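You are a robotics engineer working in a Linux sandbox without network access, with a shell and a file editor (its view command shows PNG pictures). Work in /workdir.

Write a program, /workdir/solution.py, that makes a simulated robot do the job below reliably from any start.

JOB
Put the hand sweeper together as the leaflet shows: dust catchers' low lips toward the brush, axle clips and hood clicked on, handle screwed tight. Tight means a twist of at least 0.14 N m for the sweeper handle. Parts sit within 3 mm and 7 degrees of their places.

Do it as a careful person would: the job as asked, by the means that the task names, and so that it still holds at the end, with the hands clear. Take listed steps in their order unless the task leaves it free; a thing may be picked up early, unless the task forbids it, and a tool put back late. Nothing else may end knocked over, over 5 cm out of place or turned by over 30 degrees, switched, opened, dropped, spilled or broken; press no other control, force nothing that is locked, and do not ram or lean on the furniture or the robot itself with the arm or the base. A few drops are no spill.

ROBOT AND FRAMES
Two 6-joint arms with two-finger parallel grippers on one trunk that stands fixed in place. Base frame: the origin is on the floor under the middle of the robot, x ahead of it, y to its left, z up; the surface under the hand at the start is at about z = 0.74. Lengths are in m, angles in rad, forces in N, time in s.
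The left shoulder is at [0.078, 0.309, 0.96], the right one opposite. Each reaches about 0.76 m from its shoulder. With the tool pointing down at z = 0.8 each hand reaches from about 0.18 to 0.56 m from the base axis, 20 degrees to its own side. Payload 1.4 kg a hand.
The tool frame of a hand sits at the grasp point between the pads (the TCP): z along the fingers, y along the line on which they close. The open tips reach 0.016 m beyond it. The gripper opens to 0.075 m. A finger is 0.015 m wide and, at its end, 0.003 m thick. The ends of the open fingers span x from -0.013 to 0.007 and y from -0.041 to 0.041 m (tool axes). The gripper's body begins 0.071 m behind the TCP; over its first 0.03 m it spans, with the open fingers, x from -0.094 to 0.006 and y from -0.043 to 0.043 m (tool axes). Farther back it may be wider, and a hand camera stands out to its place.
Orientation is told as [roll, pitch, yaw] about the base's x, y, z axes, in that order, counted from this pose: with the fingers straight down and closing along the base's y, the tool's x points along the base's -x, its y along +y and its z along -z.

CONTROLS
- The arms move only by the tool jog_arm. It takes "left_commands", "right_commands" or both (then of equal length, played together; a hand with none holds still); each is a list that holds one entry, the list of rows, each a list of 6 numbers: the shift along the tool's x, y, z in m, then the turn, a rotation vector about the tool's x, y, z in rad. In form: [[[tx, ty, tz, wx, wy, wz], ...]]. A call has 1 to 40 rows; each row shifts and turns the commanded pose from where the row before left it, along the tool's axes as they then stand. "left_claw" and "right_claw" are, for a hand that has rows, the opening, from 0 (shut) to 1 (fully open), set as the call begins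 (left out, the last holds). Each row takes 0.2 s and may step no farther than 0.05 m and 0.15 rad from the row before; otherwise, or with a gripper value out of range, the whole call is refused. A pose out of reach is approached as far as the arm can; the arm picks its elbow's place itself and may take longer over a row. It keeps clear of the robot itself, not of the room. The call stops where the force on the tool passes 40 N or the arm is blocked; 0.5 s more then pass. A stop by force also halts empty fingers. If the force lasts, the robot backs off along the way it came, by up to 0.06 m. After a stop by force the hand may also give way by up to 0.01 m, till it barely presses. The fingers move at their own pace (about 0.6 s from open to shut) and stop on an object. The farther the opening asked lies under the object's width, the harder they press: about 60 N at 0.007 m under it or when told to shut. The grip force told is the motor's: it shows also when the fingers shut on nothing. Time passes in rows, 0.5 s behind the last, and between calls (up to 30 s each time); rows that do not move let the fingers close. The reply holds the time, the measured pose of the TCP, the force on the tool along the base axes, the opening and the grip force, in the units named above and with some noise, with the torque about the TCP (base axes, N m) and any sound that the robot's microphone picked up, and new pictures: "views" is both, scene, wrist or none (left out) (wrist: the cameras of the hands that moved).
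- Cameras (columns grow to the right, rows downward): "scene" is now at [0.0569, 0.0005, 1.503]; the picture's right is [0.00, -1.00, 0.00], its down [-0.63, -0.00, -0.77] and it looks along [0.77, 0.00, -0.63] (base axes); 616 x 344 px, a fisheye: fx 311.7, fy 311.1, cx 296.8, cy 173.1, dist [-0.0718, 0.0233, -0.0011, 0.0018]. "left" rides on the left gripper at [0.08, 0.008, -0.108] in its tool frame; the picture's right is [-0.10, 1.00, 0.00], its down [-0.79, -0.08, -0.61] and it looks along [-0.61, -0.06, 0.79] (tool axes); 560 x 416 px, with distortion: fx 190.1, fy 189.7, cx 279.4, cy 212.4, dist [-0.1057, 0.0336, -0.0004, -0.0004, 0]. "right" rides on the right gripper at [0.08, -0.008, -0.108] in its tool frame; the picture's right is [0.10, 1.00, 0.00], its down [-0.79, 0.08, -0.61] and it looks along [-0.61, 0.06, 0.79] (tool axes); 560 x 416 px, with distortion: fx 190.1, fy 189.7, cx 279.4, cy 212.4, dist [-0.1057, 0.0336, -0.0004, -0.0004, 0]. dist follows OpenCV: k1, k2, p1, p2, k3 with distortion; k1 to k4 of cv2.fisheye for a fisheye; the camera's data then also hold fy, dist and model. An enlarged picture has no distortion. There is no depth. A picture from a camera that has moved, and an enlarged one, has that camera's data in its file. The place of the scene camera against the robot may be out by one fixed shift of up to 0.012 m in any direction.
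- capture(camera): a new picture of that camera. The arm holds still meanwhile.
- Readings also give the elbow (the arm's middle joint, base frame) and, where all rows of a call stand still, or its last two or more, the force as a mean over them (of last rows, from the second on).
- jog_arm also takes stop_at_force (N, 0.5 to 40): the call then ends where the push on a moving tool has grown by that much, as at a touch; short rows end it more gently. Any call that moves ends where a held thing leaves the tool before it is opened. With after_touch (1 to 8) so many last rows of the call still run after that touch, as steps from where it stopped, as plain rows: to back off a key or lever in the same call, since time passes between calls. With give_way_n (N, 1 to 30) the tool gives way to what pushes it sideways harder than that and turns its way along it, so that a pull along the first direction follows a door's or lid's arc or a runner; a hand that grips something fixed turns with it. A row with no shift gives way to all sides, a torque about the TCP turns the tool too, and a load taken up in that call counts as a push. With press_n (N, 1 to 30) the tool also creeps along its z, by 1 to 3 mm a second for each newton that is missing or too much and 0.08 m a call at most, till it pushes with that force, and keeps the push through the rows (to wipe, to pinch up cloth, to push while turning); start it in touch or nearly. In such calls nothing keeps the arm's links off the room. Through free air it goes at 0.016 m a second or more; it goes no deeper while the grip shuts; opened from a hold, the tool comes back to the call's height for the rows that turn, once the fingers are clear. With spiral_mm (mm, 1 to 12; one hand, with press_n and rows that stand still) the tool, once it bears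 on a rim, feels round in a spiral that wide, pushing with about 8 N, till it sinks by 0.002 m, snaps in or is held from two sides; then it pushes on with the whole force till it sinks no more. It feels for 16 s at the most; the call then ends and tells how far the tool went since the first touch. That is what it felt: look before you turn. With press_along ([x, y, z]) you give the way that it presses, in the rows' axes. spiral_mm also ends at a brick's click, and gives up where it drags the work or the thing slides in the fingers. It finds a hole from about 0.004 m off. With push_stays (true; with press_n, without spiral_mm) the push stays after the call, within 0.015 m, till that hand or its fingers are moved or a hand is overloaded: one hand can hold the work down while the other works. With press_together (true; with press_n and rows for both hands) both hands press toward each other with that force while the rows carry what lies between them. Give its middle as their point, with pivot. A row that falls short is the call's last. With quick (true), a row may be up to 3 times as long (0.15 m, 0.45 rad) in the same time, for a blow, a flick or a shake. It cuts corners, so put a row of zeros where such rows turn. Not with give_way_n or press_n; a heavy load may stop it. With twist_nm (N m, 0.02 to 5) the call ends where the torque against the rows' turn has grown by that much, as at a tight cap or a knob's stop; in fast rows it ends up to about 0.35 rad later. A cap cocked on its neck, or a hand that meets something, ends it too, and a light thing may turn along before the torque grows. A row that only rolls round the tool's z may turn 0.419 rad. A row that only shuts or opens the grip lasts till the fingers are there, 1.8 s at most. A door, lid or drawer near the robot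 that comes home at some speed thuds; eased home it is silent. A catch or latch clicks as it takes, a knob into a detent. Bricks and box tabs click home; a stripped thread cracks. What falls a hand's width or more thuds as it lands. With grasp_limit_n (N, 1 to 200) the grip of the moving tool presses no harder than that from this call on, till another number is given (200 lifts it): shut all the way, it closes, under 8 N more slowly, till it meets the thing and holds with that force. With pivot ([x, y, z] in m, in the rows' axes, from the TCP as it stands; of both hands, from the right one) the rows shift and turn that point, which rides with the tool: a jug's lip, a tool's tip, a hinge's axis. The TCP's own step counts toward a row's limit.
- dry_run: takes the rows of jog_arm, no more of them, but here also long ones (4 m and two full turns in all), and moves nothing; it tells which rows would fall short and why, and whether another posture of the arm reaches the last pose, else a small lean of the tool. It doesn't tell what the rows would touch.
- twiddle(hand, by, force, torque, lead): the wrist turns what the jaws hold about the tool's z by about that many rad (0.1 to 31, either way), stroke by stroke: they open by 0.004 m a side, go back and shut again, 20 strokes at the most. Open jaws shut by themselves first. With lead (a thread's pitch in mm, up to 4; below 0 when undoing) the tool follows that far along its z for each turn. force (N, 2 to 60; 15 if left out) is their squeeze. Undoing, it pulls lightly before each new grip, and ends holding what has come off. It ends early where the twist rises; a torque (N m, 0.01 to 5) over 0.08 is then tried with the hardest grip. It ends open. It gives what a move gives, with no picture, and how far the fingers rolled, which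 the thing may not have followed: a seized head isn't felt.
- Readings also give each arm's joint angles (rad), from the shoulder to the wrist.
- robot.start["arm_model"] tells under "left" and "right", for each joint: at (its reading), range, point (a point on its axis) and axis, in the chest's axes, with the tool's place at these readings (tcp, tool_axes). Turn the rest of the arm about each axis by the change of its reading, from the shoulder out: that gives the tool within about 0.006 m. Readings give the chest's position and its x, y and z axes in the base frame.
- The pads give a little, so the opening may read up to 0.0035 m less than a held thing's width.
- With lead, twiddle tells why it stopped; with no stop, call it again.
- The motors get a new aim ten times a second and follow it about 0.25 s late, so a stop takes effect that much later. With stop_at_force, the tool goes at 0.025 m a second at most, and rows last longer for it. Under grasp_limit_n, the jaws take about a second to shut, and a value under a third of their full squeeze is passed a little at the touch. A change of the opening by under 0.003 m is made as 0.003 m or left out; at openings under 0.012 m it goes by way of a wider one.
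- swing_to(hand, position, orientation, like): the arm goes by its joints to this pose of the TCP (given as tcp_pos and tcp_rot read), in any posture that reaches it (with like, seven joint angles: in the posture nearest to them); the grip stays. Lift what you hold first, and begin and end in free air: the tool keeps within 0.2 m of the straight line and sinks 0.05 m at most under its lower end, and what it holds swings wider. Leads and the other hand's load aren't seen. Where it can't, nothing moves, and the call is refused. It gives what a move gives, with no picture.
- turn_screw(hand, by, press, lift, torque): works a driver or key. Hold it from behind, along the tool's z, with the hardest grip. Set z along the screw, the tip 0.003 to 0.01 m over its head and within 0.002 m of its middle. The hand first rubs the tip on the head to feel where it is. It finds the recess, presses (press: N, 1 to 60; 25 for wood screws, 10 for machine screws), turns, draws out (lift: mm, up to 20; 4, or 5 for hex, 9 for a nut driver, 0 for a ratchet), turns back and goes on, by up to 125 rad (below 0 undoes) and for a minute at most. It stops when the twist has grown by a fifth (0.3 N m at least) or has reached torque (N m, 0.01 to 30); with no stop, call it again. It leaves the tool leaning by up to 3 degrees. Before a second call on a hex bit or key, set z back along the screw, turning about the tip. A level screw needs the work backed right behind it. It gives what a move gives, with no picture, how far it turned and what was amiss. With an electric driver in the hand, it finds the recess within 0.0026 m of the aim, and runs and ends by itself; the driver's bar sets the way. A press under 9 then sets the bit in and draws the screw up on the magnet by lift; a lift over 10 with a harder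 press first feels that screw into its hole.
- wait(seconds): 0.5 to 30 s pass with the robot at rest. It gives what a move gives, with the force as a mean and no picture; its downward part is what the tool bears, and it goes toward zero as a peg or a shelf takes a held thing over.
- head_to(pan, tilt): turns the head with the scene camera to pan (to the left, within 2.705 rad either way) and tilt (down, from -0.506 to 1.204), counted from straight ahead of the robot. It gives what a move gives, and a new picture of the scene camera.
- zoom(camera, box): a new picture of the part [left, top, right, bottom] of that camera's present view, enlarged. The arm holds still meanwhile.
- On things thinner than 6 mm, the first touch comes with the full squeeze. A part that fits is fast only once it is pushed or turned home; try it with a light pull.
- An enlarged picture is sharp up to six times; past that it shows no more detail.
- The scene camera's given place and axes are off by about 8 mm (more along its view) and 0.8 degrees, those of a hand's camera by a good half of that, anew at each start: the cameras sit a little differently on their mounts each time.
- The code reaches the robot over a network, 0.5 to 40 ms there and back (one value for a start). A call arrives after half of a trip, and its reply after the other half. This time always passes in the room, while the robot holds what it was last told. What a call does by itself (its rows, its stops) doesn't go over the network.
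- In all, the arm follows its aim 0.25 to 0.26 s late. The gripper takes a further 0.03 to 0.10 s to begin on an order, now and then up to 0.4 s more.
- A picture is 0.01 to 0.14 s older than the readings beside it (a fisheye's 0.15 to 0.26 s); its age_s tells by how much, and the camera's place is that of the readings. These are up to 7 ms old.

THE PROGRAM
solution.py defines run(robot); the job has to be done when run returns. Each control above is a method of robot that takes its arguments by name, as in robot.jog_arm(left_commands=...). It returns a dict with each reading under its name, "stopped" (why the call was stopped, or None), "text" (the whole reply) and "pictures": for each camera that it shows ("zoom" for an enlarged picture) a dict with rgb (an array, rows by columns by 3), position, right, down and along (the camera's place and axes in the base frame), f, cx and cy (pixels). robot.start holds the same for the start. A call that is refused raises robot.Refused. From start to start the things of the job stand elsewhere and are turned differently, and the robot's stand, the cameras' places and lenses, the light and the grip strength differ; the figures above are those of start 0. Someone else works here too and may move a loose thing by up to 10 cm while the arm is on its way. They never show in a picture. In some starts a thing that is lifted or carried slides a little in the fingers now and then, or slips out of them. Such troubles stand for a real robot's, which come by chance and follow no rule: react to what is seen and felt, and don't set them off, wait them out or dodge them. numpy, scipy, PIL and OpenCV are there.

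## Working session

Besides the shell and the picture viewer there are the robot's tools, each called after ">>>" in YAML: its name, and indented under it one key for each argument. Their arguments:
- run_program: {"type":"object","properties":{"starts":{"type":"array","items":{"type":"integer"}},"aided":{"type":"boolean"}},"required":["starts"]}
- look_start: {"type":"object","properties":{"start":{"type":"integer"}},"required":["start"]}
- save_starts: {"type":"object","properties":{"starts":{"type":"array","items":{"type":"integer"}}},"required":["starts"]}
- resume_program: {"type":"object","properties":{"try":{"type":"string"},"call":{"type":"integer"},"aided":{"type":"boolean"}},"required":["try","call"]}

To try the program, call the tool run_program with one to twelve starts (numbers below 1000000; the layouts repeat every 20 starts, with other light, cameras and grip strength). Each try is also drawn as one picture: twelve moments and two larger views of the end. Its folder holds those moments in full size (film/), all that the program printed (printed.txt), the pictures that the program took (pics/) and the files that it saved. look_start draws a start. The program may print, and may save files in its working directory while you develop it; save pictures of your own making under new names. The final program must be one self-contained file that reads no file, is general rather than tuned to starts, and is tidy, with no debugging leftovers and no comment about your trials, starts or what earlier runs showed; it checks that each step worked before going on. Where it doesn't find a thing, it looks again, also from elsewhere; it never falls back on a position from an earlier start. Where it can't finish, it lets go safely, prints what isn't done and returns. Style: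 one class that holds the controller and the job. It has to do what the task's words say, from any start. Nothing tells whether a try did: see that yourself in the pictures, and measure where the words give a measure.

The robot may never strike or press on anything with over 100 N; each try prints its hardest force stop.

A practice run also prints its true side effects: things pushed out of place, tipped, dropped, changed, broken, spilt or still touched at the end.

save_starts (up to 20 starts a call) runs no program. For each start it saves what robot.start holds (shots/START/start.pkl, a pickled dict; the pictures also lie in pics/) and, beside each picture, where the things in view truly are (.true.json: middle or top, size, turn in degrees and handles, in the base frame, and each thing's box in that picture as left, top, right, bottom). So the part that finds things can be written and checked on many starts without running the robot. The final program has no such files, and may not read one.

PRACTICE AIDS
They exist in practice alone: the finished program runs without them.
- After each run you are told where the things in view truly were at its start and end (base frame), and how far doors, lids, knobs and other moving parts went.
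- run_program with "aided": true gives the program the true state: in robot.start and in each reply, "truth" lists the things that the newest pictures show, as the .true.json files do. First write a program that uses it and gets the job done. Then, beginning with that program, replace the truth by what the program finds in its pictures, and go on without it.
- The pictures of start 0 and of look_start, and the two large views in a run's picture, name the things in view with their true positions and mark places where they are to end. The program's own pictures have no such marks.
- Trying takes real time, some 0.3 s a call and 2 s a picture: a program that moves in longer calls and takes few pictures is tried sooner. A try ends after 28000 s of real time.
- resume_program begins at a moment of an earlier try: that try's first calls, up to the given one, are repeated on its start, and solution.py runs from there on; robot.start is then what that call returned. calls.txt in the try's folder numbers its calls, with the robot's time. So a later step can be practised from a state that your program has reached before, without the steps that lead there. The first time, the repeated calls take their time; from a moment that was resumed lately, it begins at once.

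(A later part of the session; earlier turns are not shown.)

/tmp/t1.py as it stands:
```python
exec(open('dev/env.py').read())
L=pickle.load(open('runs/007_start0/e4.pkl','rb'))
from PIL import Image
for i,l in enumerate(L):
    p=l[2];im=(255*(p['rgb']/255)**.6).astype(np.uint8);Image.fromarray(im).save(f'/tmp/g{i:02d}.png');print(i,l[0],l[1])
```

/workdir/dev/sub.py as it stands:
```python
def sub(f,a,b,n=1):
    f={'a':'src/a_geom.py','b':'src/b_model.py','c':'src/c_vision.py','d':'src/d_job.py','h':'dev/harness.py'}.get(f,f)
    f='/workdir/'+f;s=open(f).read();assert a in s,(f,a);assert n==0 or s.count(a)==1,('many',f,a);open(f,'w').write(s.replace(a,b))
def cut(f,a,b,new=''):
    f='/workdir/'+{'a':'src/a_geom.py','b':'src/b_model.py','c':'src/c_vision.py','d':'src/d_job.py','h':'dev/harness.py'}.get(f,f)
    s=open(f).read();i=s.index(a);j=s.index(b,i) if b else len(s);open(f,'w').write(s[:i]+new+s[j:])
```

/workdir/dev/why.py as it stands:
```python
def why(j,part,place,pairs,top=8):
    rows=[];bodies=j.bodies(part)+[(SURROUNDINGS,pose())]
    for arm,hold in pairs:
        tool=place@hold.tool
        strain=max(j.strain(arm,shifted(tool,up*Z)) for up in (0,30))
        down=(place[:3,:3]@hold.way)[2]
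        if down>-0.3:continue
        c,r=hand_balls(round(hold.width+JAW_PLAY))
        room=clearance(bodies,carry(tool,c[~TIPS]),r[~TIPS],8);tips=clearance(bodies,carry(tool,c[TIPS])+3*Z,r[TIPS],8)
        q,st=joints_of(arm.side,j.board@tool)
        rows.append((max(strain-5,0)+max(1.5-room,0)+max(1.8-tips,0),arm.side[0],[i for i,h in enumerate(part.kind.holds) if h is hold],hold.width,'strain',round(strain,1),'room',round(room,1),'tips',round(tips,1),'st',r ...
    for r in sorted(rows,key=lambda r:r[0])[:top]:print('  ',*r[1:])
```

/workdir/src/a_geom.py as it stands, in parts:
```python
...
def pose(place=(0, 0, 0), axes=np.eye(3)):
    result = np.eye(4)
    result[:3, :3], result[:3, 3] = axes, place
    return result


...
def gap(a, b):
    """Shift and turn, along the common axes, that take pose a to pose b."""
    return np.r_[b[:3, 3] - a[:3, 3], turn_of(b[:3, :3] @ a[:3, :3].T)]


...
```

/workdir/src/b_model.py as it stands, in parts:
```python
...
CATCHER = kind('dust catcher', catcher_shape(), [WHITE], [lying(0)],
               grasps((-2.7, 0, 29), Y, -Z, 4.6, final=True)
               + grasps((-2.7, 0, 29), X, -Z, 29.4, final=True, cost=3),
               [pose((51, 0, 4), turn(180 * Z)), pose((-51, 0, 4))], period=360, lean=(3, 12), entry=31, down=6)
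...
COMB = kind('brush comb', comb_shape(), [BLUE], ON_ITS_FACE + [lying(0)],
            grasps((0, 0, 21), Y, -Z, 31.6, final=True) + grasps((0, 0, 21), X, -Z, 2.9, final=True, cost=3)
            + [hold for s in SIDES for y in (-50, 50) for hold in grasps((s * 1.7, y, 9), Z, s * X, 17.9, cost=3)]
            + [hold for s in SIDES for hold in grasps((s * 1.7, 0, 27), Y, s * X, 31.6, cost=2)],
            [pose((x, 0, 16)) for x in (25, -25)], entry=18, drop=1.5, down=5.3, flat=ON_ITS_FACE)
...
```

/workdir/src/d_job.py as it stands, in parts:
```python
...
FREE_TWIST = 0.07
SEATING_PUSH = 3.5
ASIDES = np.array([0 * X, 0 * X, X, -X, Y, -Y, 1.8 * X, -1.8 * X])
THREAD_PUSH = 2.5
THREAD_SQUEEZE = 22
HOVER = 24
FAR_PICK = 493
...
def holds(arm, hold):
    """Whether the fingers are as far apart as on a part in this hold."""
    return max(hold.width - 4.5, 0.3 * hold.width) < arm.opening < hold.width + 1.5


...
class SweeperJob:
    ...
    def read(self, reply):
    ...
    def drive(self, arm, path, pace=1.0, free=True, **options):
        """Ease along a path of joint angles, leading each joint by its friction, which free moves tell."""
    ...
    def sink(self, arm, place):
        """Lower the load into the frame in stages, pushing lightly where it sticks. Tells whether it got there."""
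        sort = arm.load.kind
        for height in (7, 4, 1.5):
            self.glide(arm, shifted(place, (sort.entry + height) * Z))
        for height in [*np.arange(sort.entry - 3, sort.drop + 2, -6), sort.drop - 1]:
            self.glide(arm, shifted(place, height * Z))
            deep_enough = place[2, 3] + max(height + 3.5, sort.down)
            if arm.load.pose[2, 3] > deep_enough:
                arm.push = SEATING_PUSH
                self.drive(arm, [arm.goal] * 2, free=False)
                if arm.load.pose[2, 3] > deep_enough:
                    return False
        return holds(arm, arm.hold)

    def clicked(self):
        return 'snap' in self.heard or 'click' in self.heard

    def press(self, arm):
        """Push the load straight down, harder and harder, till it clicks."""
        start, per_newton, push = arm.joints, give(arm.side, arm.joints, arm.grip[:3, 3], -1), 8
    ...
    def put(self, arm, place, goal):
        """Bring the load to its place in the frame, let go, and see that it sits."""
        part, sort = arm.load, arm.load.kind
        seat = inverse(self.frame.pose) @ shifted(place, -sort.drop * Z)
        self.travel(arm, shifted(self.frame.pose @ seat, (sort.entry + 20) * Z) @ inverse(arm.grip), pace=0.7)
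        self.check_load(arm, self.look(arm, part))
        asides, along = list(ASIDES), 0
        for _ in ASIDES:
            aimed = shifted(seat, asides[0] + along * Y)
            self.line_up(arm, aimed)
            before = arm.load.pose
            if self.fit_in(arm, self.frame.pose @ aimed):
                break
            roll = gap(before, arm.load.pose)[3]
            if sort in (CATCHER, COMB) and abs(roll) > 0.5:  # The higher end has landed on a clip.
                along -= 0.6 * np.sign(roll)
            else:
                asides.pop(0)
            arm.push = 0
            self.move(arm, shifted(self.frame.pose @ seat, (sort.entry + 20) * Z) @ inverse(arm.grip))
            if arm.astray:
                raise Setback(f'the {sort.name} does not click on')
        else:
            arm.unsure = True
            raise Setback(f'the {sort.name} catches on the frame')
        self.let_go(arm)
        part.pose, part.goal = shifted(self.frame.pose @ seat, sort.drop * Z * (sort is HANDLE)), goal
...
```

```bash
cd /workdir; cat dev/harness.py; cat dev/t1.py; cat mk.sh; cat dev/sum.sh; cat dev/st.py; grep -h -E "PULL|leant" runs/045_*/log.txt | cut -c1-220
```

```text
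# ================= development harness
import os, pickle, sys, time
np.set_printoptions(precision=2, suppress=True, linewidth=200)
KINDS = {k.name: k for k in (WHEEL, ROLLER, CLIP, CATCHER, COMB, HOOD, HANDLE)}


def draw(view, bodies, others=(), sc=1, spacing=4, im=None, col=(0, 255, 0)):
    if im is None:
        im = (255 * (view.rgb / 255) ** .7).astype(np.uint8)
        im = np.ascontiguousarray(cv2.resize(im, None, fx=sc, fy=sc, interpolation=cv2.INTER_CUBIC)[:, :, ::-1])
    if bodies:
        s = edge_samples(view, bodies, list(others), spacing, most=6000)
        for u in s.pixels: cv2.circle(im, tuple(((u + .5) * sc * 16 - 8).astype(int)), 8, col, -1, cv2.LINE_8, 4)
    return im


class Counted:
    KNOWN = None
    def __init__(s, robot, n=0):
        s._r, s.n, s.start, s.Refused, s.t, s.trace = robot, n, robot.start, robot.Refused, 0, []
        s.truth = robot.start.get('truth')
    def __getattr__(s, name):
        def call(**kw):
            s.n += 1
            r = getattr(s._r, name)(**kw)
            s.t = r.get('time_s', s.t)
            s.truth = r.get('truth') or s.truth
            s.last = r
            odd = {k: v for k, v in r.items() if v and k not in ('text', 'pictures', 'truth', 'time_s') and not k.startswith(('left_', 'right_', 'chest', 'head')) and 'joints allow' not in k and not k.startswith(('stops so', 'stopped in'))}; odd.pop('stops so far', 0)
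            extra = [l for l in r.get('text', '').split('\n') if l.strip() and not l.startswith(('left', 'right', 'chest', 'head', 'time_s', 'heard'))]
            extra = [l for l in extra if not l.startswith(('mean', 'stopped', 'stops so'))]; extra = [l for l in extra if 'stops so far' not in l]
            if extra and name not in ('zoom', 'capture', 'head_to'): print(f'      #{s.n} {name} TEXT', extra, file=LOG)
            if odd: print(f'      #{s.n} {name}', odd, file=LOG)
            return r
        return call


class Saver(pickle.Pickler):
    def persistent_id(s, o):
        for k in KINDS.values():
            if o is k: return ('kind', k.name)
            if o is k.form: return ('form', k.name)
            if type(o) is SimpleNamespace and hasattr(o, 'way') and any(h is o for h in k.holds):
                for i, h in enumerate(k.holds):
                    if h is o: return ('hold', k.name, i)
            if type(o) is np.ndarray and o.shape == (4, 4):
                for i, g in enumerate(k.goals):
                    if g is o: return ('goal', k.name, i)


class Loader(pickle.Unpickler):
    def persistent_load(s, p):
        k = KINDS[p[1]]
        return k if p[0] == 'kind' else k.form if p[0] == 'form' else k.holds[p[2]] if p[0] == 'hold' else k.goals[p[2]]


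def eul(T): return np.r_[T[:3, 3], Rotation.from_matrix(T[:3, :3]).as_euler('xyz', degrees=True)]


class GiveUp(Exception): pass


class Dev(SweeperJob):
    pending = None
    def __init__(s, robot, resume=None):
        os.makedirs('ov', exist_ok=True); os.makedirs('ck', exist_ok=True)
        if resume:
            s.__dict__.update(Loader(open(resume, 'rb')).load())
            s.ground.form, s.frame.form = board_shape(), frame_shape()
            for a in s.arms: a.__dict__.setdefault('push', 0); a.__dict__.setdefault('unsure', False); a.__dict__.setdefault('unseen', 0); a.__dict__.setdefault('astray', False)
            for p in s.parts: p.failed = collections.Counter(); p.__dict__.setdefault('awkward', False); p.__dict__.setdefault('pulls', 0)
            for a in s.arms:
                a.__dict__.setdefault('play', 0)
                if hasattr(a, 'hold'): a.hold.__dict__.setdefault('onward', [])
            s.robot = Counted(robot, int(os.path.basename(resume)[:-4]))
        else:
            super().__init__(Counted(robot))
            for a in s.arms: a.lens.rgb = None
    def say(s, *a): print(f'#{s.robot.n} t{s.robot.t:.0f}', *a, file=LOG, flush=True)
    def checkpoint(s, tag=''):
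        s.flush()
        Saver(open(f'ck/{s.robot.n}.pkl', 'wb')).dump({k: v for k, v in s.__dict__.items() if k not in ('robot', 'pending')})
        s.say('== checkpoint', tag)
    def flush(s):
        if s.pending:
            n, v = s.pending; s.pending = None
            B = s.bodies(); H = s.hands()
            im = draw(v, B[:2], B[2:] + H, sc=1.3, spacing=7)
            im = draw(v, B[2:], B[:2] + H, sc=1.3, im=im, col=(255, 0, 255))
            im = draw(v, H, B, sc=1.3, im=im, col=(255, 255, 0), spacing=7)
            cv2.putText(im, str(n), (4, 18), 0, .6, (255, 255, 255), 2)
            cv2.imwrite(f'ov/{n:04d}.jpg', im, [1, 88])
            pickle.dump(dict(view=SimpleNamespace(**{**vars(v), 'hidden_by': [], 'rgb': cv2.imencode('.jpg', v.rgb.astype(np.uint8), [1, 97])[1]}), hands=[(a.opening, s.where(a)) for a in s.arms], frame=s.frame.pose,
                             parts=[(p.kind.name, p.pose) for p in s.parts]), open(f'ov/{n:04d}.pkl', 'wb'))
    def picture(s, *a, **k):
        if sys._getframe(1).f_code.co_name == 'look' and len(a) == 1: return super().picture(*a, **k)
        s.flush(); v = super().picture(*a, **k); s.pending = (s.robot.n, v); return v
    def send(s, arm, aims, opening=None, **k):
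        s.flush()
        try: super().send(arm, aims, opening, **k)
        finally:
            s.robot.trace.append((s.robot.n, arm.side, len(aims), arm.goal, arm.joints, arm.lead, arm.lags, joints_of(arm.side, arm.aim)[0], arm.force, arm.opening, s.robot.last.get(arm.side + '_wrist_torque')))
            if VERBOSE > 1: s.say('   send', arm.side, len(aims), 'op', round(arm.opening, 1), 'miss', gap(tool_of(arm.side, arm.goal), tool_of(arm.side, arm.joints)), 'F', arm.force)
    def find_mount(s, arm):
        f = super().find_mount(arm); s.pending = None
        s.say('mount', arm.side, round(f.share, 2), f.count, screw_of(inverse(arm.told_mount) @ arm.mount))
    def look(s, arm, *a, **k):
        FITS.clear(); b = s.where(arm); v = super().look(arm, *a, **k)
        if VERBOSE: s.say(' look' if v.sure else ' look UNSURE', arm.side, FITS, 'at', s.where(arm)[:3, 3], 'surprise', gap(b, s.where(arm)))
        return v
    def refit(s, view, part, *a):
        FITS.clear(); b = part.pose; r = super().refit(view, part, *a)
        if VERBOSE: s.say('  refit', part.kind.name, FITS, eul(part.pose), 'by', gap(b, part.pose))
        return r
    def find_again(s, view, part):
        FITS.clear(); b = part.pose
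        try: super().find_again(view, part)
        finally: s.say('  find', part.kind.name, FITS, None if part.pose is None else eul(part.pose))
    def refit_frame(s, view):
        super().refit_frame(view)
        if VERBOSE: s.say('  frame', eul(s.frame.pose))
    def refit_load(s, view, arm, *a):
        FITS.clear(); b = arm.load.pose; r = super().refit_load(view, arm, *a)
        if VERBOSE: s.say('  load', FITS, 'in frame', eul(inverse(s.frame.pose) @ arm.load.pose), 'by', gap(b, arm.load.pose), 'op', round(arm.opening, 1))
        return r
    def pick(s, arm, part, hold):
        s.say('PICK', arm.side, part.kind.name, eul(part.pose), 'tool', eul(part.pose @ hold.tool @ pose(axes=DOWN))[3:])
        return super().pick(arm, part, hold)
    def pull(s, arm, part, hold, place):
        s.say('PULL', arm.side, part.kind.name, eul(part.pose), 'tool', eul(part.pose @ hold.tool @ pose(axes=DOWN)), hold.stroke, 'to', eul(place))
        return super().pull(arm, part, hold, place)
    def let_go(s, arm, *a):
        if arm.load: s.say(' LET GO at', eul(inverse(s.frame.pose) @ arm.load.pose), 'F', arm.force)
        super().let_go(arm, *a)
    def plan(s, part, goal):
        t = time.process_time(); r = super().plan(part, goal)
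        s.say('plan', part.kind.name, r and (round(r.cost, 1), r.first.arm.side, r.then, eul(r.place)), 'cpu', round(time.process_time() - t, 1)); return r
    def recover(s):
        s.flush(); s.checkpoint('recover'); super().recover()
    def insist(s, step, *d):
        def logged(*d):
            try: return step(*d)
            except Setback as e:
                s.say('SETBACK', e); s.setbacks = getattr(s, 'setbacks', 0) + 1
                if s.setbacks > MAXSET: raise GiveUp()
                raise
        super().insist(logged, *d); s.checkpoint(d[0].name if d and hasattr(d[0], 'name') else '')
    def spot_missing(s, views):
        lost = [p for p in s.parts if p.pose is None]; FITS.clear(); super().spot_missing(views)
        s.say('spotted', [(p.kind.name, None if p.pose is None else eul(p.pose)) for p in lost])
    def swing(s, arm, tool, yaws, pace):
        super().swing(arm, tool, yaws, pace); s.say(' swing', arm.side, yaws[0], yaws[-1], 'twist', arm.twist, 'F', arm.force, 'op', round(arm.opening, 1), s.robot.last[arm.side + '_finger_force'])
    def press(s, arm):
        s.say(' PRESS from', eul(inverse(s.frame.pose) @ arm.load.pose)); n = len(s.robot.trace)
        try: return super().press(arm)
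        finally: s.say(' pressed', [t[8].round().tolist() for t in s.robot.trace[n:]], eul(inverse(s.frame.pose) @ arm.load.pose))
    def glide(s, arm, place):
        super().glide(arm, place); s.gl.append(gap(place, arm.load.pose)[:3].round(1).tolist())
    def fit_in(s, arm, place):
        s.gl = []; b = gap(place, arm.load.pose)
        r = super().fit_in(arm, place)
        s.say(' SUNK' if r else ' CAUGHT', arm.load.kind.name, arm.side[0], round(math.degrees(math.acos(-s.where(arm)[2, 2]))), 'from', b.round(1), 'to', gap(place, arm.load.pose).round(1), 'push', arm.push, s.gl)
        return r
    def check_seat(s, arm, part):
        try: super().check_seat(arm, part)
        finally: s.say('  seat', part.kind.name, FITS[-2:])
    def grip(s, arm, part, hold, place):
        s.say(' GRIP miss', screw_of(inverse(place @ hold.tool) @ s.where(arm))); super().grip(arm, part, hold, place)
    def guarded(s, f):
        import traceback
        try: f()
        except GiveUp: print('gave up')
        except Exception: traceback.print_exc(file=LOG); print('CRASH', traceback.format_exc().split('\n')[-2][:150])
        s.finish()
    def finish(s):
        s.flush(); pickle.dump(s.robot.trace, open('trace.pkl', 'wb'))
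        s.say('cpu', round(time.process_time()), 'offsets', [np.degrees(a.offsets) for a in s.arms], 'board', eul(s.board), 'lags', [(a.lags * 1e3).round().tolist() for a in s.arms])


FITS = []
LOG = open('log.txt', 'a')
VERBOSE = 1
MAXSET = 6
_wide = wide_fit
_fp = fit_part
def fit_part(view, kind, place, *a):
    f = _fp(view, kind, place, *a)
    if sys._getframe(1).f_code.co_name == 'hand_over': print('      handover fit', round(f.share, 2), f.count, screw_of(inverse(place) @ f.pose), file=LOG)
    return f
def wide_fit(*a, **k):
    f = _wide(*a, **k); FITS.append((round(float(f.share), 2), f.count)); return f
def run(robot):
    j=Dev(robot);j.guarded(j.run)
#!/bin/sh
cd /workdir; cat src/*.py dev/harness.py dev/$1.py > solution.py; python3 -c "import ast;ast.parse(open('solution.py').read())"; python3 -m pyflakes solution.py 2>/dev/null | grep -i undefined
#!/bin/sh
for d in /workdir/runs/$1*; do echo "== $(basename $d)"; grep "SETBACK\|CAUGHT\|JIGGLE\|'stopped'\|thud\|crack\|rror\|TEXT" $d/log.txt | sed 's/array//g; s/  */ /g; s/\[ /[/g' | cut -c1-${2:-130} | head -${3:-25}; grep -v '^ \|^$' $d/printed.txt | tail -1 | cut -c1-200; done
import re,glob,sys,collections
import numpy as np
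def nums(s):return [float(x) for x in re.findall(r'-?\d+\.?\d*',s)]
D=collections.defaultdict(list)
for pat in sys.argv[1:]:
  for f in sorted(glob.glob(f'/workdir/runs/{pat}*/log.txt')):
    pr=None
    for l in open(f):
        if ' PRESS from' in l:pr=nums(l.split('from')[1])[2]
        m=re.search(r'(SUNK|CAUGHT) (.*?) ([lr]) (\d+) from \[(.*?)\] to \[(.*?)\]',l)
        if m:
            z=nums(m[6])[2];k=m[2]
            if pr is not None:z=pr-(28 if 'clip' in k else 22)
            D[k,m[1]+('P' if pr is not None else '')].append(z);pr=None
for k in sorted(D):print(k,len(D[k]),' '.join(f'{x:g}' for x in np.round(sorted(D[k]),1)) if len(D[k])<60 else np.percentile(D[k],[0,5,25,50,75,90,95,100]).round(1))
#80 t205 PULL right axle clip [ 148.63 -237.49    6.18  -95.93   -0.25  102.42] tool [ 161.2  -242.4    17.4    45.9   -22.52  -75.98] [-74.   0.   0.] to [  88.57 -237.65    6.18  -95.93   -0.25  104.83]
#75 t174 PULL right axle clip [ 136.43 -112.58    5.2    96.44   -0.03   82.11] tool [ 141.76 -180.24   19.24    0.    -42.     27.08] [-52.83  30.5    0.  ] to [126.54 -98.68   5.2   96.44  -0.03  47.  ]
#14 t57 PULL right axle clip [ 134.7  -219.01    5.2    96.42    0.03   56.86] tool [ 150.74 -248.69   19.24   -0.    -42.     -5.16] [-34.    58.89   0.  ] to [ 105.74 -166.26    5.2    96.42    0.03   53.92]
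#74 t186 PULL right axle clip [ 151.36 -192.96    7.33  107.53    0.98   97.51] tool [ 172.4  -193.77   17.4    45.9   -22.52  -72.83] [-62.   0.   0.] to [  91.76 -195.23    7.33  107.53    0.98  102.95]
#88 t211 PULL right axle clip [ 123.14 -194.2     5.25   96.15   -0.03   99.9 ] tool [ 132.5  -169.36   17.4   -45.9   -22.52  118.71] [-34.   -58.89   0.  ] to [  99.65 -249.27    5.25   96.15   -0.03  118.59]
#63 t159 PULL right axle clip [ 136.38 -112.68    5.24   96.44   -0.1    82.28] tool [ 141.88 -180.35   19.24    0.    -42.     27.19] [-52.83  30.5    0.  ] to [126.51 -98.68   5.24  96.44  -0.1   47.17]
#66 t168 PULL right axle clip [ 149.69 -192.25    7.73  103.11    1.99   97.12] tool [ 173.85 -192.72   17.4   -45.9   -22.52  116.52] [-65.   0.   0.] to [  90.05 -194.45    7.73  103.11    1.99  102.32]
#83 t202 PULL right axle clip [ 112.75 -190.86    5.38   96.13   -0.16   91.51] tool [ 126.39 -260.17   18.48   37.95  -19.55  -73.31] [-61.49  35.5    0.  ] to [ 101.78 -169.09    5.38   96.13   -0.16   50.45]
```

```bash
cd /workdir; cat dev/cover.py; time python3 dev/cover.py "range(20)" 2>&1 | cut -c1-220 | tail -70
```

```text
exec(open('/workdir/dev/off.py').read());exec(open('/workdir/dev/why.py').read())
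def layout(s):
    j=job(f'runs/028_start{s}/ck/9.pkl' if 1<=s<=12 else f'runs/031_start{s or 20}/ck/9.pkl');j.board=pose(true_board(s))
    for a in j.arms:a.joints=a.goal=joints_of(a.side,pose(REST[a.side],DOWN))[0]
    j.say=lambda *a:None
    return j
def simulate(j,sorts=LEAFLET,talk=True):
    out=[];ok=True
    for sort in LEAFLET:
        for goal in sort.goals:
            if any(p.goal is goal for p in j.parts):continue
            if sort not in sorts:
                p=next(p for p in j.parts if p.kind is sort and p.goal is None);p.goal=goal;p.pose=j.frame.pose@goal;continue
            txt=''
            for step in range(9):
                loose=[a.load for a in j.arms if a.load] or [p for p in j.parts if p.kind is sort and p.goal is None]
                routes=[(r,p) for p in loose[:2] for r in [j.plan(p,goal)] if r]
                if not routes:
                    txt+=' NONE';ok=False
                    if talk:
                        for p in loose:print('   no route',sort.name,eul(p.pose));why(j,p,p.pose,[(a,h) for a in j.arms for h in sort.holds],3)
                    p=loose[0];p.goal=goal;p.pose=j.frame.pose@goal
                    for a in j.arms:a.load=None
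                    break
                r,p=min(routes,key=lambda x:x[0].cost);a=r.first.arm
                if r.then=='pull':
                    h=r.first.hold;txt+=f' PULL{a.side[0]}({r.cost:.0f},{eul(p.pose@h.tool@pose(axes=DOWN)).round()},{h.stroke.round()})';p.pose=r.place;p.pulls+=1;txt+=f'{eul(p.pose).round()}'
                elif a.load is None:
                    p.pose=r.first.place;a.load=p;a.hold=r.first.hold;a.grip=inverse(a.hold.tool);p.stands=False;txt+=f' {a.side[0]}{a.hold.width:g}({r.cost:.0f})'
                elif r.then=='pass':
                    t=r.taker.arm;t.load=p;t.hold=r.taker.hold;t.grip=inverse(t.hold.tool);a.load=None;txt+=f'>{t.side[0]}{t.hold.width:g}'
                elif r.then=='lay':p.pose=r.place;a.load=None;txt+=' lay'
                else:p.goal=goal;p.pose=j.frame.pose@goal;a.load=None;break
            else:txt+=' LOOP';ok=False
            out.append(sort.name.split()[-1][:4]+txt)
    return ok,' | '.join(out)
if __name__=='__main__' and len(sys.argv)>1 and sys.argv[1]!='lib':
    for s in eval(sys.argv[1]):
        t=time.time();j=layout(s);ok,txt=simulate(j,eval(sys.argv[2]) if len(sys.argv)>2 else LEAFLET);print(s,txt,f'{time.time()-t:.0f}s',flush=True)
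0 whee l13.2(0) | whee l13.2(0) | whee l13.2(1) | whee l13.2(0) | roll l37(0) | clip r5.8(11)>l5.4 | clip r31.6(12)>l5.4 | catc l4.6(1) | catc l4.6(0) | comb l31.6(2) | comb l31.6(3) | hood l28(2) | hand r26.8(0) 11s
1 whee l13.2(0) | whee l13.2(0) | whee l13.2(1) | whee l13.2(0) | roll l37(0) | clip r31.6(15) lay l5.4(0) | clip r5.4(11) | catc l29.4(13) | catc l4.6(0) | comb l31.6(2) | comb l31.6(3) | hood l28(2) | hand r26.8(0) 38s
2 whee l13.2(1) | whee l13.2(0) | whee l13.2(2) | whee l13.2(1) | roll l37(1) | clip l31.6(17) lay l5.4(1) | clip PULLr(33,[ 159. -238.   17.  -46.  -23.   88.],[-71.   0.   0.])[  90. -238.    5.  -96.   -0.  104.] r31.
3 whee l13.2(0) | whee l13.2(0) | whee l13.2(3) | whee l13.2(0) | roll l37(0) | clip r31.6(12)>l5.4 | clip r5.8(11)>l5.4 | catc l29.4(6) | catc l4.6(0) | comb l31.6(1) | comb l31.6(2) | hood l28(0) | hand r26.8(0) 12s
4 whee l13.2(0) | whee l13.2(0) | whee l13.2(1) | whee l13.2(0) | roll l37(0) | clip r5.8(8)>l5.4 | clip r31.6(12)>l5.4 | catc l4.6(1) | catc l29.4(6) | comb l31.6(2) | comb l31.6(3) | hood l28(2) | hand r26.8(0) 10s
5 whee l13.2(0) | whee l13.2(0) | whee l13.2(1) | whee l13.2(0) | roll l37(0) | clip r5.8(9)>l5.4 | clip r5.8(11)>l5.4 | catc l4.6(1) | catc l4.6(0) | comb l31.6(2) | comb l31.6(3) | hood l28(2) | hand r26.8(0) 12s
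6 whee l13.2(0) | whee l13.2(0) | whee l13.2(1) | whee l13.2(0) | roll l37(0) | clip l5.8(23) lay r5.8(9)>l5.4 | clip r5.4(11) | catc l29.4(13) | catc l4.6(0) | comb l31.6(2) | comb l31.6(3) | hood l28(2) | hand r26.8(0)
7 whee l13.2(0) | whee l13.2(0) | whee l13.2(2) | whee l13.2(0) | roll l37(1) | clip r5.4(11) lay l5.4(1) | clip r5.8(15)>l5.4 | catc l29.4(13) | catc l4.6(0) | comb l31.6(6) | comb r31.6(3) | hood l28(2) | hand r26.8(0)
8 whee l13.2(0) | whee l13.2(0) | whee l13.2(1) | whee l13.2(0) | roll l37(0) | clip PULLr(33,[ 114. -277.   20.   -0.  -32.   -7.],[-74.   0.   0.])[  37. -276.    6.  -55.   -0.  150.] r31.6(33) lay r5.8(10)>l5.4 | cli
9 whee l13.2(0) | whee l13.2(0) | whee l13.2(1) | whee l13.2(0) | roll l37(0) | clip PULLr(32,[ 151. -249.   19.    0.  -42.   -5.],[-34.  59.   0.])[ 106. -166.    5.   96.    0.   54.] r5.8(11)>l5.4 | clip r5.4(11) | c
10 whee l13.2(0) | whee l13.2(0) | whee l13.2(3) | whee l13.2(0) | roll l37(1) | clip r5.8(9)>l5.4 | clip r5.4(1) | catc l29.4(7) | catc l4.6(0) | comb l31.6(3) | comb r31.6(2) | hood l28(0) | hand r26.8(0) 13s
11 whee l13.2(0) | whee l13.2(0) | whee l13.2(2) | whee l13.2(0) | roll l37(1) | clip r5.4(10) lay l5.4(0) | clip r5.8(13)>l5.4 | catc l29.4(13) | catc l4.6(0) | comb l31.6(6) | comb r31.6(3) | hood l28(2) | hand r26.8(0
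12 whee l13.2(0) | whee l13.2(0) | whee l13.2(3) | whee l13.2(0) | roll l37(0) | clip r31.6(23)>l5.4 | clip r5.4(9) | catc l29.4(6) | catc l4.6(0) | comb l31.6(1) | comb l31.6(2) | hood l28(0) | hand r26.8(0) 18s
13 whee l13.2(0) | whee l13.2(0) | whee l13.2(3) | whee l13.2(0) | roll l37(1) | clip r5.8(11)>l5.4 | clip r5.4(1) | catc l4.6(0) | catc l4.6(0) | comb l31.6(3) | comb r31.6(2) | hood l28(2) | hand r26.8(0) 13s
14 whee l13.2(0) | whee l13.2(0) | whee l13.2(1) | whee l13.2(0) | roll l37(0) | clip r31.6(12)>l5.4 | clip l31.6(18) lay l5.4(1) | catc l4.6(1) | catc l4.6(0) | comb l31.6(2) | comb l31.6(3) | hood l28(2) | hand r26.8(0
15 whee l13.2(0) | whee l13.2(0) | whee l13.2(3) | whee l13.2(0) | roll l37(1) | clip r5.8(9)>l5.4 | clip r5.8(15)>l5.4 | catc l29.4(7) | catc l4.6(18) lay l29.4(6) | comb l31.6(3) | comb r31.6(2) | hood l28(0) | hand r2
16 whee l13.2(0) | whee l13.2(0) | whee l13.2(2) | whee l13.2(0) | roll l37(1) | clip r5.8(10)>l5.4 | clip r5.8(12)>l5.4 | catc l29.4(13) | catc l4.6(0) | comb l31.6(6) | comb r31.6(3) | hood l28(13) | hand r26.8(0) 12s
17 whee l13.2(0) | whee l13.2(0) | whee l13.2(3) | whee l13.2(0) | roll l37(0) | clip r5.8(9)>l5.4 | clip r5.4(10) | catc l4.6(6) | catc l4.6(0) | comb l31.6(1) | comb l31.6(2) | hood l28(0) | hand r26.8(0) 22s
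18 whee l13.2(1) | whee l13.2(0) | whee l13.2(2) | whee l13.2(1) | roll l37(1) | clip r31.6(17) lay l5.4(1) | clip PULLr(43,[ 177. -193.   17.  -46.  -23.  117.],[-65.   0.   0.])[  93. -196.    5.   97.    0.  104.] r31
19 whee l13.2(0) | whee l13.2(0) | whee l13.2(3) | whee l13.2(0) | roll l37(1) | clip r5.8(9)>l5.4 | clip r5.4(1) | catc l29.4(7) | catc l4.6(0) | comb l31.6(3) | comb r31.6(2) | hood l28(1) | hand r26.8(0) 12s
real	8m18.639s
user	8m7.851s
sys	0m0.439s
```

```bash
cd /workdir; grep -h -E "(SUNK|CAUGHT) (brush comb|dust)" runs/044_*/log.txt | sed 's/  */ /g; s/\[ /[/g' | sed 's/push.*//' | cut -c1-150 | awk '{ $1="";$2=""; print }' | grep comb | head -70
```

```text
  CAUGHT brush comb l 40 from [-2.8 0.8 26.8 0. 1.1 -0. ] to [1.5 -2.1 15.3 -0.5 0.7 -0. ]
  SUNK brush comb l 39 from [1.6 -0.5 33.1 0.2 0. 0.1] to [0.5 -0.4 1.1 0.6 1.4 -0.1]
  SUNK brush comb l 55 from [-1.6 0.4 24.7 0.2 0.5 -0. ] to [-0.8 0.7 3.8 0.5 0.7 0. ]
  SUNK brush comb l 42 from [-1.5 0.5 26.7 0.3 0.3 -0.2] to [0.3 1.1 2.1 0.6 0.8 0.3]
  CAUGHT brush comb l 54 from [-1.6 0.3 26.7 0.1 0.3 -0. ] to [3.8 -3.1 15.4 -0.6 -0.6 0. ]
  SUNK brush comb l 53 from [-1.4 0.7 26.6 -0.3 0.4 -0.1] to [-0.2 1.8 0.7 0.1 0.8 0.3]
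  SUNK brush comb l 28 from [-0.6 -0. 28.2 -0.3 0.1 -0. ] to [0.5 0.2 1.3 0.2 1.1 -0.1]
  SUNK brush comb l 39 from [0.1 -0.2 29.4 0.2 -0. 0.1] to [-0. 0.2 1.4 0.7 1.1 0.2]
  SUNK brush comb l 52 from [-0.2 0.1 29.5 0.2 0.1 -0. ] to [0.5 0.5 1.3 0.6 0.7 0.3]
  CAUGHT brush comb r 39 from [-1.4 -1.3 25.7 0.1 0.2 0. ] to [1.5 3.3 15.1 0.8 -0.1 -0.1]
  CAUGHT brush comb r 39 from [1.2 0.4 28.6 -0.4 -0.3 0. ] to [3.4 -2.3 13.9 -1.8 -0.7 0.1]
  SUNK brush comb r 38 from [-1.3 -1.3 25.6 -0.4 0.2 0.1] to [0.4 0.2 2.4 -0.8 0.4 0.2]
  SUNK brush comb l 41 from [-0.6 0.2 28.3 0.2 0.5 -0.1] to [0.2 -0.1 1.2 0.6 1.2 -0.1]
  SUNK brush comb r 39 from [-0.8 -1.4 26.4 -0.5 -0.1 0.1] to [1. -0.6 1.2 -1.1 0.1 -0. ]
  SUNK brush comb l 39 from [-0.3 0.3 27.2 0. 0.3 0.1] to [0.9 0.4 0.6 0.3 1. 0.4]
  SUNK brush comb l 53 from [-1.4 0.3 25.8 0.3 0.8 0. ] to [0.5 -0.2 2.4 0.5 1.1 0.2]
  CAUGHT brush comb l 40 from [-1.2 0.2 28.4 0.2 0.9 -0. ] to [0.7 -1.6 7.8 0.3 1.5 -0.1]
  SUNK brush comb l 50 from [-0.2 0.1 28.1 0. -0.3 -0. ] to [-0.4 1.1 4.2 0.7 0.3 0.5]
  SUNK brush comb r 38 from [-1.6 -1.4 23. -0.6 0.1 0.1] to [0.9 -0. 2.3 -0.7 -0.1 -0.1]
  SUNK brush comb l 50 from [-0. -0.1 26.7 -0.3 0.9 -0.1] to [-0.4 -0.2 0.2 -0.1 1.6 -0.1]
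  CAUGHT brush comb r 40 from [0.7 0.5 27.3 0.2 -0.4 -0. ] to [0.5 0.6 8.3 -0.3 0.1 -0.1]
  SUNK brush comb r 40 from [0.7 0.7 25.9 0.1 0. 0. ] to [0.7 -0.4 0.6 -0.8 0.5 0.2]
  CAUGHT brush comb l 39 from [-1.1 0.7 28.3 -0.3 0.9 -0.1] to [0.6 -0.6 7.2 0.1 1.5 -0.1]
  CAUGHT brush comb l 40 from [1. -0.7 29.9 -0.2 0.1 -0.1] to [0.7 -0.3 7.6 0.3 1.1 0.1]
  CAUGHT brush comb l 40 from [1.4 -0.9 29.3 -0.3 -0.2 -0. ] to [-0.1 -0.2 7.6 0.2 0.9 0.1]
  CAUGHT brush comb l 40 from [0.4 0.1 26.9 -0.1 0.2 0.1] to [1. 0.3 8.2 0.5 0.7 0.1]
  CAUGHT brush comb l 41 from [1.3 -0.6 29. -0.4 0.2 0. ] to [4.5 -4. 15.4 -0.9 0.2 0.1]
  CAUGHT brush comb l 41 from [0.2 -0.2 27.7 -0.1 -0. -0.2] to [4.5 -3.4 16. -0.4 -0.2 0.2]
  CAUGHT brush comb l 42 from [0.9 -0.7 28.9 -0.1 -0. 0.1] to [5.4 -4.1 15.7 -0.6 -0.3 0.4]
  CAUGHT brush comb l 40 from [1.3 -0.8 29.6 -0.5 0.2 0. ] to [0.9 0.5 6.8 0.3 1.3 0.1]
  SUNK brush comb r 53 from [-1.1 -0.8 27.5 0.2 0.4 0. ] to [0.3 0.4 3.5 -0. 0.4 0.1]
  CAUGHT brush comb l 20 from [-1.5 0.9 27.8 0.3 -0.2 0.1] to [2.8 -3.3 16.3 -0.2 -0.2 -0.1]
  SUNK brush comb l 19 from [0.6 0. 28.8 -0.4 -0.2 0.1] to [0.8 0. 2.2 0.2 1. 0.1]
  CAUGHT brush comb l 30 from [-1.7 0.5 27.8 0.6 -0.1 0.1] to [0.6 -1.8 8. 0.5 0.3 -0.1]
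  SUNK brush comb l 29 from [-0.5 0.3 27.8 0. -0.6 0. ] to [1.2 -0.4 0.2 0.4 0.2 -0.3]
  SUNK brush comb l 39 from [-1.1 0.4 26.4 0.5 0.2 -0.1] to [1. -0.8 1.3 0.7 0.8 -0.2]
```

```bash
cd /workdir; grep -h -E "CAUGHT dust" runs/044_*/log.txt runs/037_*/log.txt | sed 's/  */ /g; s/\[ /[/g' | sed 's/push.*//' | cut -c1-150 ; grep -n -E "comb" runs/044_start39/log.txt | sed 's/  */ /g; s/\[ /[/g' | cut -c1-170 | head -30
```

```text
#257 t406 CAUGHT dust catcher l 28 from [-1.3 0.7 40.4 0.1 0.3 -0. ] to [0.3 -0.2 3.9 0.3 1.4 0. ] 
#278 t432 CAUGHT dust catcher l 28 from [-0.5 0.2 39.3 0.3 0.3 -0.2] to [-0.5 0.2 3.6 0.7 1.7 -0.1] 
#295 t452 CAUGHT dust catcher l 29 from [-0.2 0. 44.1 -0.6 0.3 0.2] to [-0.6 0.2 3.7 0. 2.2 0.3] 
#308 t469 CAUGHT dust catcher l 28 from [0.1 0.2 41.3 0.1 -0.1 -0. ] to [-0.6 -1.1 4.2 0.3 1.9 0. ] 
#324 t488 CAUGHT dust catcher l 29 from [0.5 -0.4 41.3 -0.8 0.2 -0. ] to [0.7 -0.3 2.8 -0.4 1.7 0.1] 
#336 t501 CAUGHT dust catcher l 27 from [-1.3 0.9 42.3 0.7 -0. 0. ] to [1. 3. 27.8 1.6 0.1 0.5] 
#359 t527 CAUGHT dust catcher l 28 from [-3.3 1.7 34. 0.1 0.5 0.1] to [0.6 0.3 3.4 0.2 0.9 0. ] 
#369 t540 CAUGHT dust catcher l 27 from [-0.2 0.1 43.2 0.3 -0.2 0. ] to [-1.4 1. 27.5 0.8 0.8 0.1] 
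#284 t450 CAUGHT dust catcher l 8 from [0.1 -0.2 41. 0.3 0.1 -0.1] to [-1.6 -0.5 22. 0.6 1.5 -0.1] 
#310 t488 CAUGHT dust catcher l 20 from [-2.6 1.3 39.3 0.4 0.5 0.1] to [1.1 -2.5 27.3 -0.2 0.5 0. ] 
#329 t507 CAUGHT dust catcher l 19 from [1.4 0.1 39.6 -0.1 -0.2 -0. ] to [-0. 0.5 5.7 0.7 1.4 -0.1] 
#321 t456 CAUGHT dust catcher l 28 from [19.7 -5.1 64.7 -0.3 -2.3 -0. ] to [13.7 -4.3 28.7 0.5 1.1 -0.3] 
#344 t481 CAUGHT dust catcher l 29 from [21.1 -5.5 64.2 -1. -3.2 0.1] to [16.1 -3. 28.3 0.1 -0.2 0.5] 
#394 t541 CAUGHT dust catcher l 10 from [16. -5.3 49.5 -0.4 -1.7 0.1] to [17.6 -8.1 39.4 -1.8 0.5 0.2] 
#417 t565 CAUGHT dust catcher l 9 from [16. -6. 55. -1.6 -1.6 -0.2] to [12.2 -4.4 28.3 -0.8 1.3 -0.1] 
#433 t581 CAUGHT dust catcher l 9 from [7. -2.8 44. -0.5 -0.6 0. ] to [5.8 -1.4 24.6 0.4 1.1 0.1] 
#447 t594 CAUGHT dust catcher l 9 from [9.5 -3.3 46.8 -0. -1. 0. ] to [8.5 -3. 30.3 0.5 0.7 0.1] 
#464 t611 CAUGHT dust catcher l 10 from [10.6 -3.5 47.3 -0.2 -1.4 0.1] to [10.5 -3.3 29.9 0.4 0.1 0.1] 
#486 t632 CAUGHT dust catcher l 9 from [14.7 -4.9 48.9 0.3 -1.1 -0. ] to [13.6 -5.2 35. 0.6 0.5 0. ] 
#502 t648 CAUGHT dust catcher l 9 from [6.9 -2.8 44. -0. -0.7 0.1] to [7.1 -2. 30.3 0.6 0.4 0.2] 
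#524 t670 CAUGHT dust catcher l 10 from [18.7 -6. 51.9 -0.1 -2.7 0.1] to [18. -6.5 39. -0.1 -0.3 0.4] 
#571 t732 CAUGHT dust catcher l 19 from [10.4 -3.2 45.5 0. -1.1 0.2] to [6.6 -0.5 25.7 1.1 0.9 0.2] 
#595 t755 CAUGHT dust catcher l 19 from [8.8 -2.4 41.9 0. -0.9 0.1] to [9. -2. 30. 0.6 -0. 0.1] 
#278 t406 CAUGHT dust catcher l 40 from [-6. 2.8 30.8 1.2 1.3 -0. ] to [0.8 0.6 22.8 0.8 0.4 0.1] 
#286 t424 CAUGHT dust catcher l 29 from [2.3 -0. 44.3 -0.5 0.6 -0.1] to [0.7 1.6 27.5 -0.1 2. 0. ] 
#309 t445 CAUGHT dust catcher l 32 from [-0.1 0.7 40.5 -0.7 0.4 0.1] to [0.8 1.3 26.5 -0.6 1.3 0.3] 
#330 t466 CAUGHT dust catcher l 36 from [-2. 0.7 40.2 -0.6 1.1 -0.1] to [3.8 0.9 28.8 -0.6 0.7 -0.1] 
#344 t481 CAUGHT dust catcher l 38 from [-0. 0.2 39.1 -0.2 0. -0. ] to [1.6 -0.4 28. -0.2 0.5 -0.1] 
#363 t499 CAUGHT dust catcher l 40 from [-0.7 0.5 39. -0.7 0.6 -0.2] to [1.5 1.1 29.7 -0.6 0.8 -0.1] 
#405 t552 CAUGHT dust catcher l 8 from [0.4 -0.8 39.8 -1. 0.5 -0.2] to [0. 0.9 29.7 -0.6 1.3 -0. ] 
#420 t567 CAUGHT dust catcher l 8 from [1.6 -1.3 40.8 -0.5 0.1 0.2] to [0.7 2. 28.8 0.5 1.3 0.4] 
212:#263 t442 plan brush comb (3.3, 'left', 'put', array([64.92, -0.03, 18.19, 0.02, 0.02, -0.01])) cpu 0.3
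213:#263 t442 plan brush comb (3.5, 'right', 'put', array([64.92, -0.03, 18.19, 0.02, 0.02, -0.01])) cpu 0.2
214:#263 t442 PICK left brush comb [-55.1 -265.4 2. 0. 0. 0. ] tool [0. -40. 0.]
216:#265 t448 refit brush comb [(0.99, 180)] [-55.27 -265.37 2.1 -0. 0.01 0. ] by [-0.17 0.03 0.1 -0. 0.01 0. ]
217:#265 t448 find brush comb [(0.99, 180)] [-55.27 -265.37 2.1 -0. 0.01 0. ]
219:#267 t450 refit brush comb [(0.99, 195)] [-55.42 -265.37 2.17 0.01 0.03 0. ] by [-0.14 -0. 0.07 0.01 0.01 0. ]
223:#271 t456 plan brush comb (1.0, 'left', 'put', array([64.92, -0.03, 18.19, 0.02, 0.02, -0.01])) cpu 0.1
229:#282 t474 CAUGHT brush comb l 39 from [-1.1 0.7 28.3 -0.3 0.9 -0.1] to [0.6 -0.6 7.2 0.1 1.5 -0.1] push 3.5 [[-1.2, 1.2, -1.2], [1.4, -0.8, 0.9], [1.3, -0.5, -0.3], [
233:#293 t488 CAUGHT brush comb l 40 from [1. -0.7 29.9 -0.2 0.1 -0.1] to [0.7 -0.3 7.6 0.3 1.1 0.1] push 3.5 [[-0.7, 0.1, -1.1], [-1.4, 0.9, -0.6], [0.4, -0.3, -0.1], [0
237:#305 t502 CAUGHT brush comb l 40 from [1.4 -0.9 29.3 -0.3 -0.2 -0. ] to [-0.1 -0.2 7.6 0.2 0.9 0.1] push 3.5 [[-0.0, 0.0, -1.7], [-0.2, 0.2, 0.9], [0.8, -0.6, 0.3], [
241:#318 t517 CAUGHT brush comb l 40 from [0.4 0.1 26.9 -0.1 0.2 0.1] to [1. 0.3 8.2 0.5 0.7 0.1] push 3.5 [[0.8, -0.2, -0.5], [0.0, 0.8, -0.2], [-1.2, 1.0, -0.6], [-0.5,
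245:#332 t532 CAUGHT brush comb l 41 from [1.3 -0.6 29. -0.4 0.2 0. ] to [4.5 -4. 15.4 -0.9 0.2 0.1] push 3.5 [[-0.2, -0.1, -0.4], [-0.7, 0.6, 0.1], [-0.2, 0.3, -0.4], [2
249:#341 t544 CAUGHT brush comb l 41 from [0.2 -0.2 27.7 -0.1 -0. -0.2] to [4.5 -3.4 16. -0.4 -0.2 0.2] push 3.5 [[-0.7, 0.9, -1.4], [1.2, -0.1, 0.2], [0.5, 0.1, 0.5], [1
253:#350 t554 CAUGHT brush comb l 42 from [0.9 -0.7 28.9 -0.1 -0. 0.1] to [5.4 -4.1 15.7 -0.6 -0.3 0.4] push 3.5 [[0.0, 0.3, -0.2], [-0.2, 0.4, 0.0], [0.2, 0.5, 1.3], [3.
257:#362 t569 CAUGHT brush comb l 40 from [1.3 -0.8 29.6 -0.5 0.2 0. ] to [0.9 0.5 6.8 0.3 1.3 0.1] push 3.5 [[1.8, -0.9, 1.0], [1.0, -0.1, 0.2], [-0.4, 0.4, -0.7], [-1.4
258:#363 t571 SETBACK the brush comb catches on the frame
261:#373 t589 spotted [('brush comb', array([-79.98, 0.92, 1.5 , 96.48, 89.99, 95.85]))]
262:#373 t589 plan brush comb (13.4, 'right', 'pass', array([-7.01, -105.48, 118.01, -43.43, 31.7 , 5.4 ])) cpu 0.7
263:#373 t589 plan brush comb (3.5, 'right', 'put', array([66.01, 0.44, 17.66, -0.07, 0.12, 0.41])) cpu 0.2
264:#373 t589 PICK right brush comb [-15.1 -265.4 2. 0. 0. 0. ] tool [0. -48. 0.]
266:#375 t606 refit brush comb [(1.0, 259)] [-15.1 -264.99 1.9 0.02 -0.02 -0.02] by [0. 0.41 -0.1 0.02 -0.02 -0.02]
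267:#375 t606 find brush comb [(1.0, 259)] [-15.1 -264.99 1.9 0.02 -0.02 -0.02]
269:#377 t608 refit brush comb [(0.97, 200)] [-14.94 -265.01 1.91 -0.02 -0.02 -0.01] by [0.15 -0.02 0.01 -0.04 0. 0.01]
273:#381 t613 plan brush comb (1.7, 'right', 'put', array([66.01, 0.44, 17.66, -0.07, 0.12, 0.41])) cpu 0.2
279:#393 t632 SUNK brush comb r 53 from [-1.1 -0.8 27.5 0.2 0.4 0. ] to [0.3 0.4 3.5 -0. 0.4 0.1] push 0 [[-0.8, -0.3, -0.6], [-0.7, -0.4, -1.7], [0.5, 1.6, 1.1], [0.1, 1
282:#397 t636 seat brush comb [(0.88, 195), (0.89, 194)]
283:#397 t636 == checkpoint brush comb
284:#397 t636 plan brush comb (13.4, 'right', 'pass', array([-7.95, -106.8 , 121.8 , -43.64, 31.66, 5.2 ])) cpu 1.3
285:#397 t636 PICK right brush comb [-79.98 0.92 1.5 96.48 89.99 95.85] tool [0. -30.01 89.37]
287:#399 t645 find brush comb [(1.0, 81), (1.0, 81), (1.0, 81), (1.0, 81)] [-79.15 0.4 1.52 26.42 89.95 26.01]
```

```bash
cd /workdir; cat > /tmp/e.py <<'EOF'
exec(open('/workdir/dev/sub.py').read())
sub('d','''            deep_enough = place[2, 3] + max(height + 3.5, sort.down)
            if arm.load.pose[2, 3] > deep_enough:
                arm.push = SEATING_PUSH
                self.drive(arm, [arm.goal] * 2, free=False)
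                if arm.load.pose[2, 3] > deep_enough:
                    return False
        return holds(arm, arm.hold)
''','''            deep_enough = place[2, 3] + max(height + 3.5, sort.down)
            pushes = [SEATING_PUSH] + [SLOT_PUSH] * (sort is COMB and not self.on_clip(arm))
            while arm.load.pose[2, 3] > deep_enough - FLEX * max(arm.push - SEATING_PUSH, 0):
                if not pushes:
                    return False
                arm.push = max(arm.push, pushes.pop(0))
                self.drive(arm, [arm.goal] * 2, free=False)
        return holds(arm, arm.hold)

    def on_clip(self, arm):
        """Whether a load that goes between the axle clips has got no lower than their tops."""
        return arm.load.kind in (CATCHER, COMB) and gap(self.frame.pose, arm.load.pose)[2] > CLIP_TOP - 5
''')
sub('d','''            roll = gap(before, arm.load.pose)[3]
            if sort in (CATCHER, COMB) and abs(roll) > 0.5:  # The higher end has landed on a clip.
                along -= 0.6 * np.sign(roll)
            else:
''','''            if self.on_clip(arm):  # The end that has landed on it is now the higher one.
                along -= 0.6 * np.sign(gap(before, arm.load.pose)[3])
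            else:
''')
sub('d','''        asides, along = list(ASIDES), 0
        for _ in ASIDES:
''','''        asides, along = [aside for aside in ASIDES if sort is not COMB or not aside[1]], 0
        for _ in ASIDES:
''')
sub('d','''                asides.pop(0)
''','''                asides.append(asides.pop(0))
''')
sub('d','''SEATING_PUSH = 3.5
''','''SEATING_PUSH = 3.5
SLOT_PUSH = 8
FLEX = 0.38
CLIP_TOP = 33.8
''')
EOF
python3 /tmp/e.py; grep -n "def sink" -A22 src/d_job.py
```

```text
714:    def sink(self, arm, place):
715-        """Lower the load into the frame in stages, pushing lightly where it sticks. Tells whether it got there."""
716-        sort = arm.load.kind
717-        for height in (7, 4, 1.5):
718-            self.glide(arm, shifted(place, (sort.entry + height) * Z))
719-        for height in [*np.arange(sort.entry - 3, sort.drop + 2, -6), sort.drop - 1]:
720-            self.glide(arm, shifted(place, height * Z))
721-            deep_enough = place[2, 3] + max(height + 3.5, sort.down)
722-            pushes = [SEATING_PUSH] + [SLOT_PUSH] * (sort is COMB and not self.on_clip(arm))
723-            while arm.load.pose[2, 3] > deep_enough - FLEX * max(arm.push - SEATING_PUSH, 0):
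724-                if not pushes:
725-                    return False
726-                arm.push = max(arm.push, pushes.pop(0))
727-                self.drive(arm, [arm.goal] * 2, free=False)
728-        return holds(arm, arm.hold)
729-
730-    def on_clip(self, arm):
731-        """Whether a load that goes between the axle clips has got no lower than their tops."""
732-        return arm.load.kind in (CATCHER, COMB) and gap(self.frame.pose, arm.load.pose)[2] > CLIP_TOP - 5
733-
734-    def clicked(self):
735-        return 'snap' in self.heard or 'click' in self.heard
736-
```

```bash
cd /workdir; ./mk.sh t1; wc -l solution.py
```

```text
2007 solution.py
```

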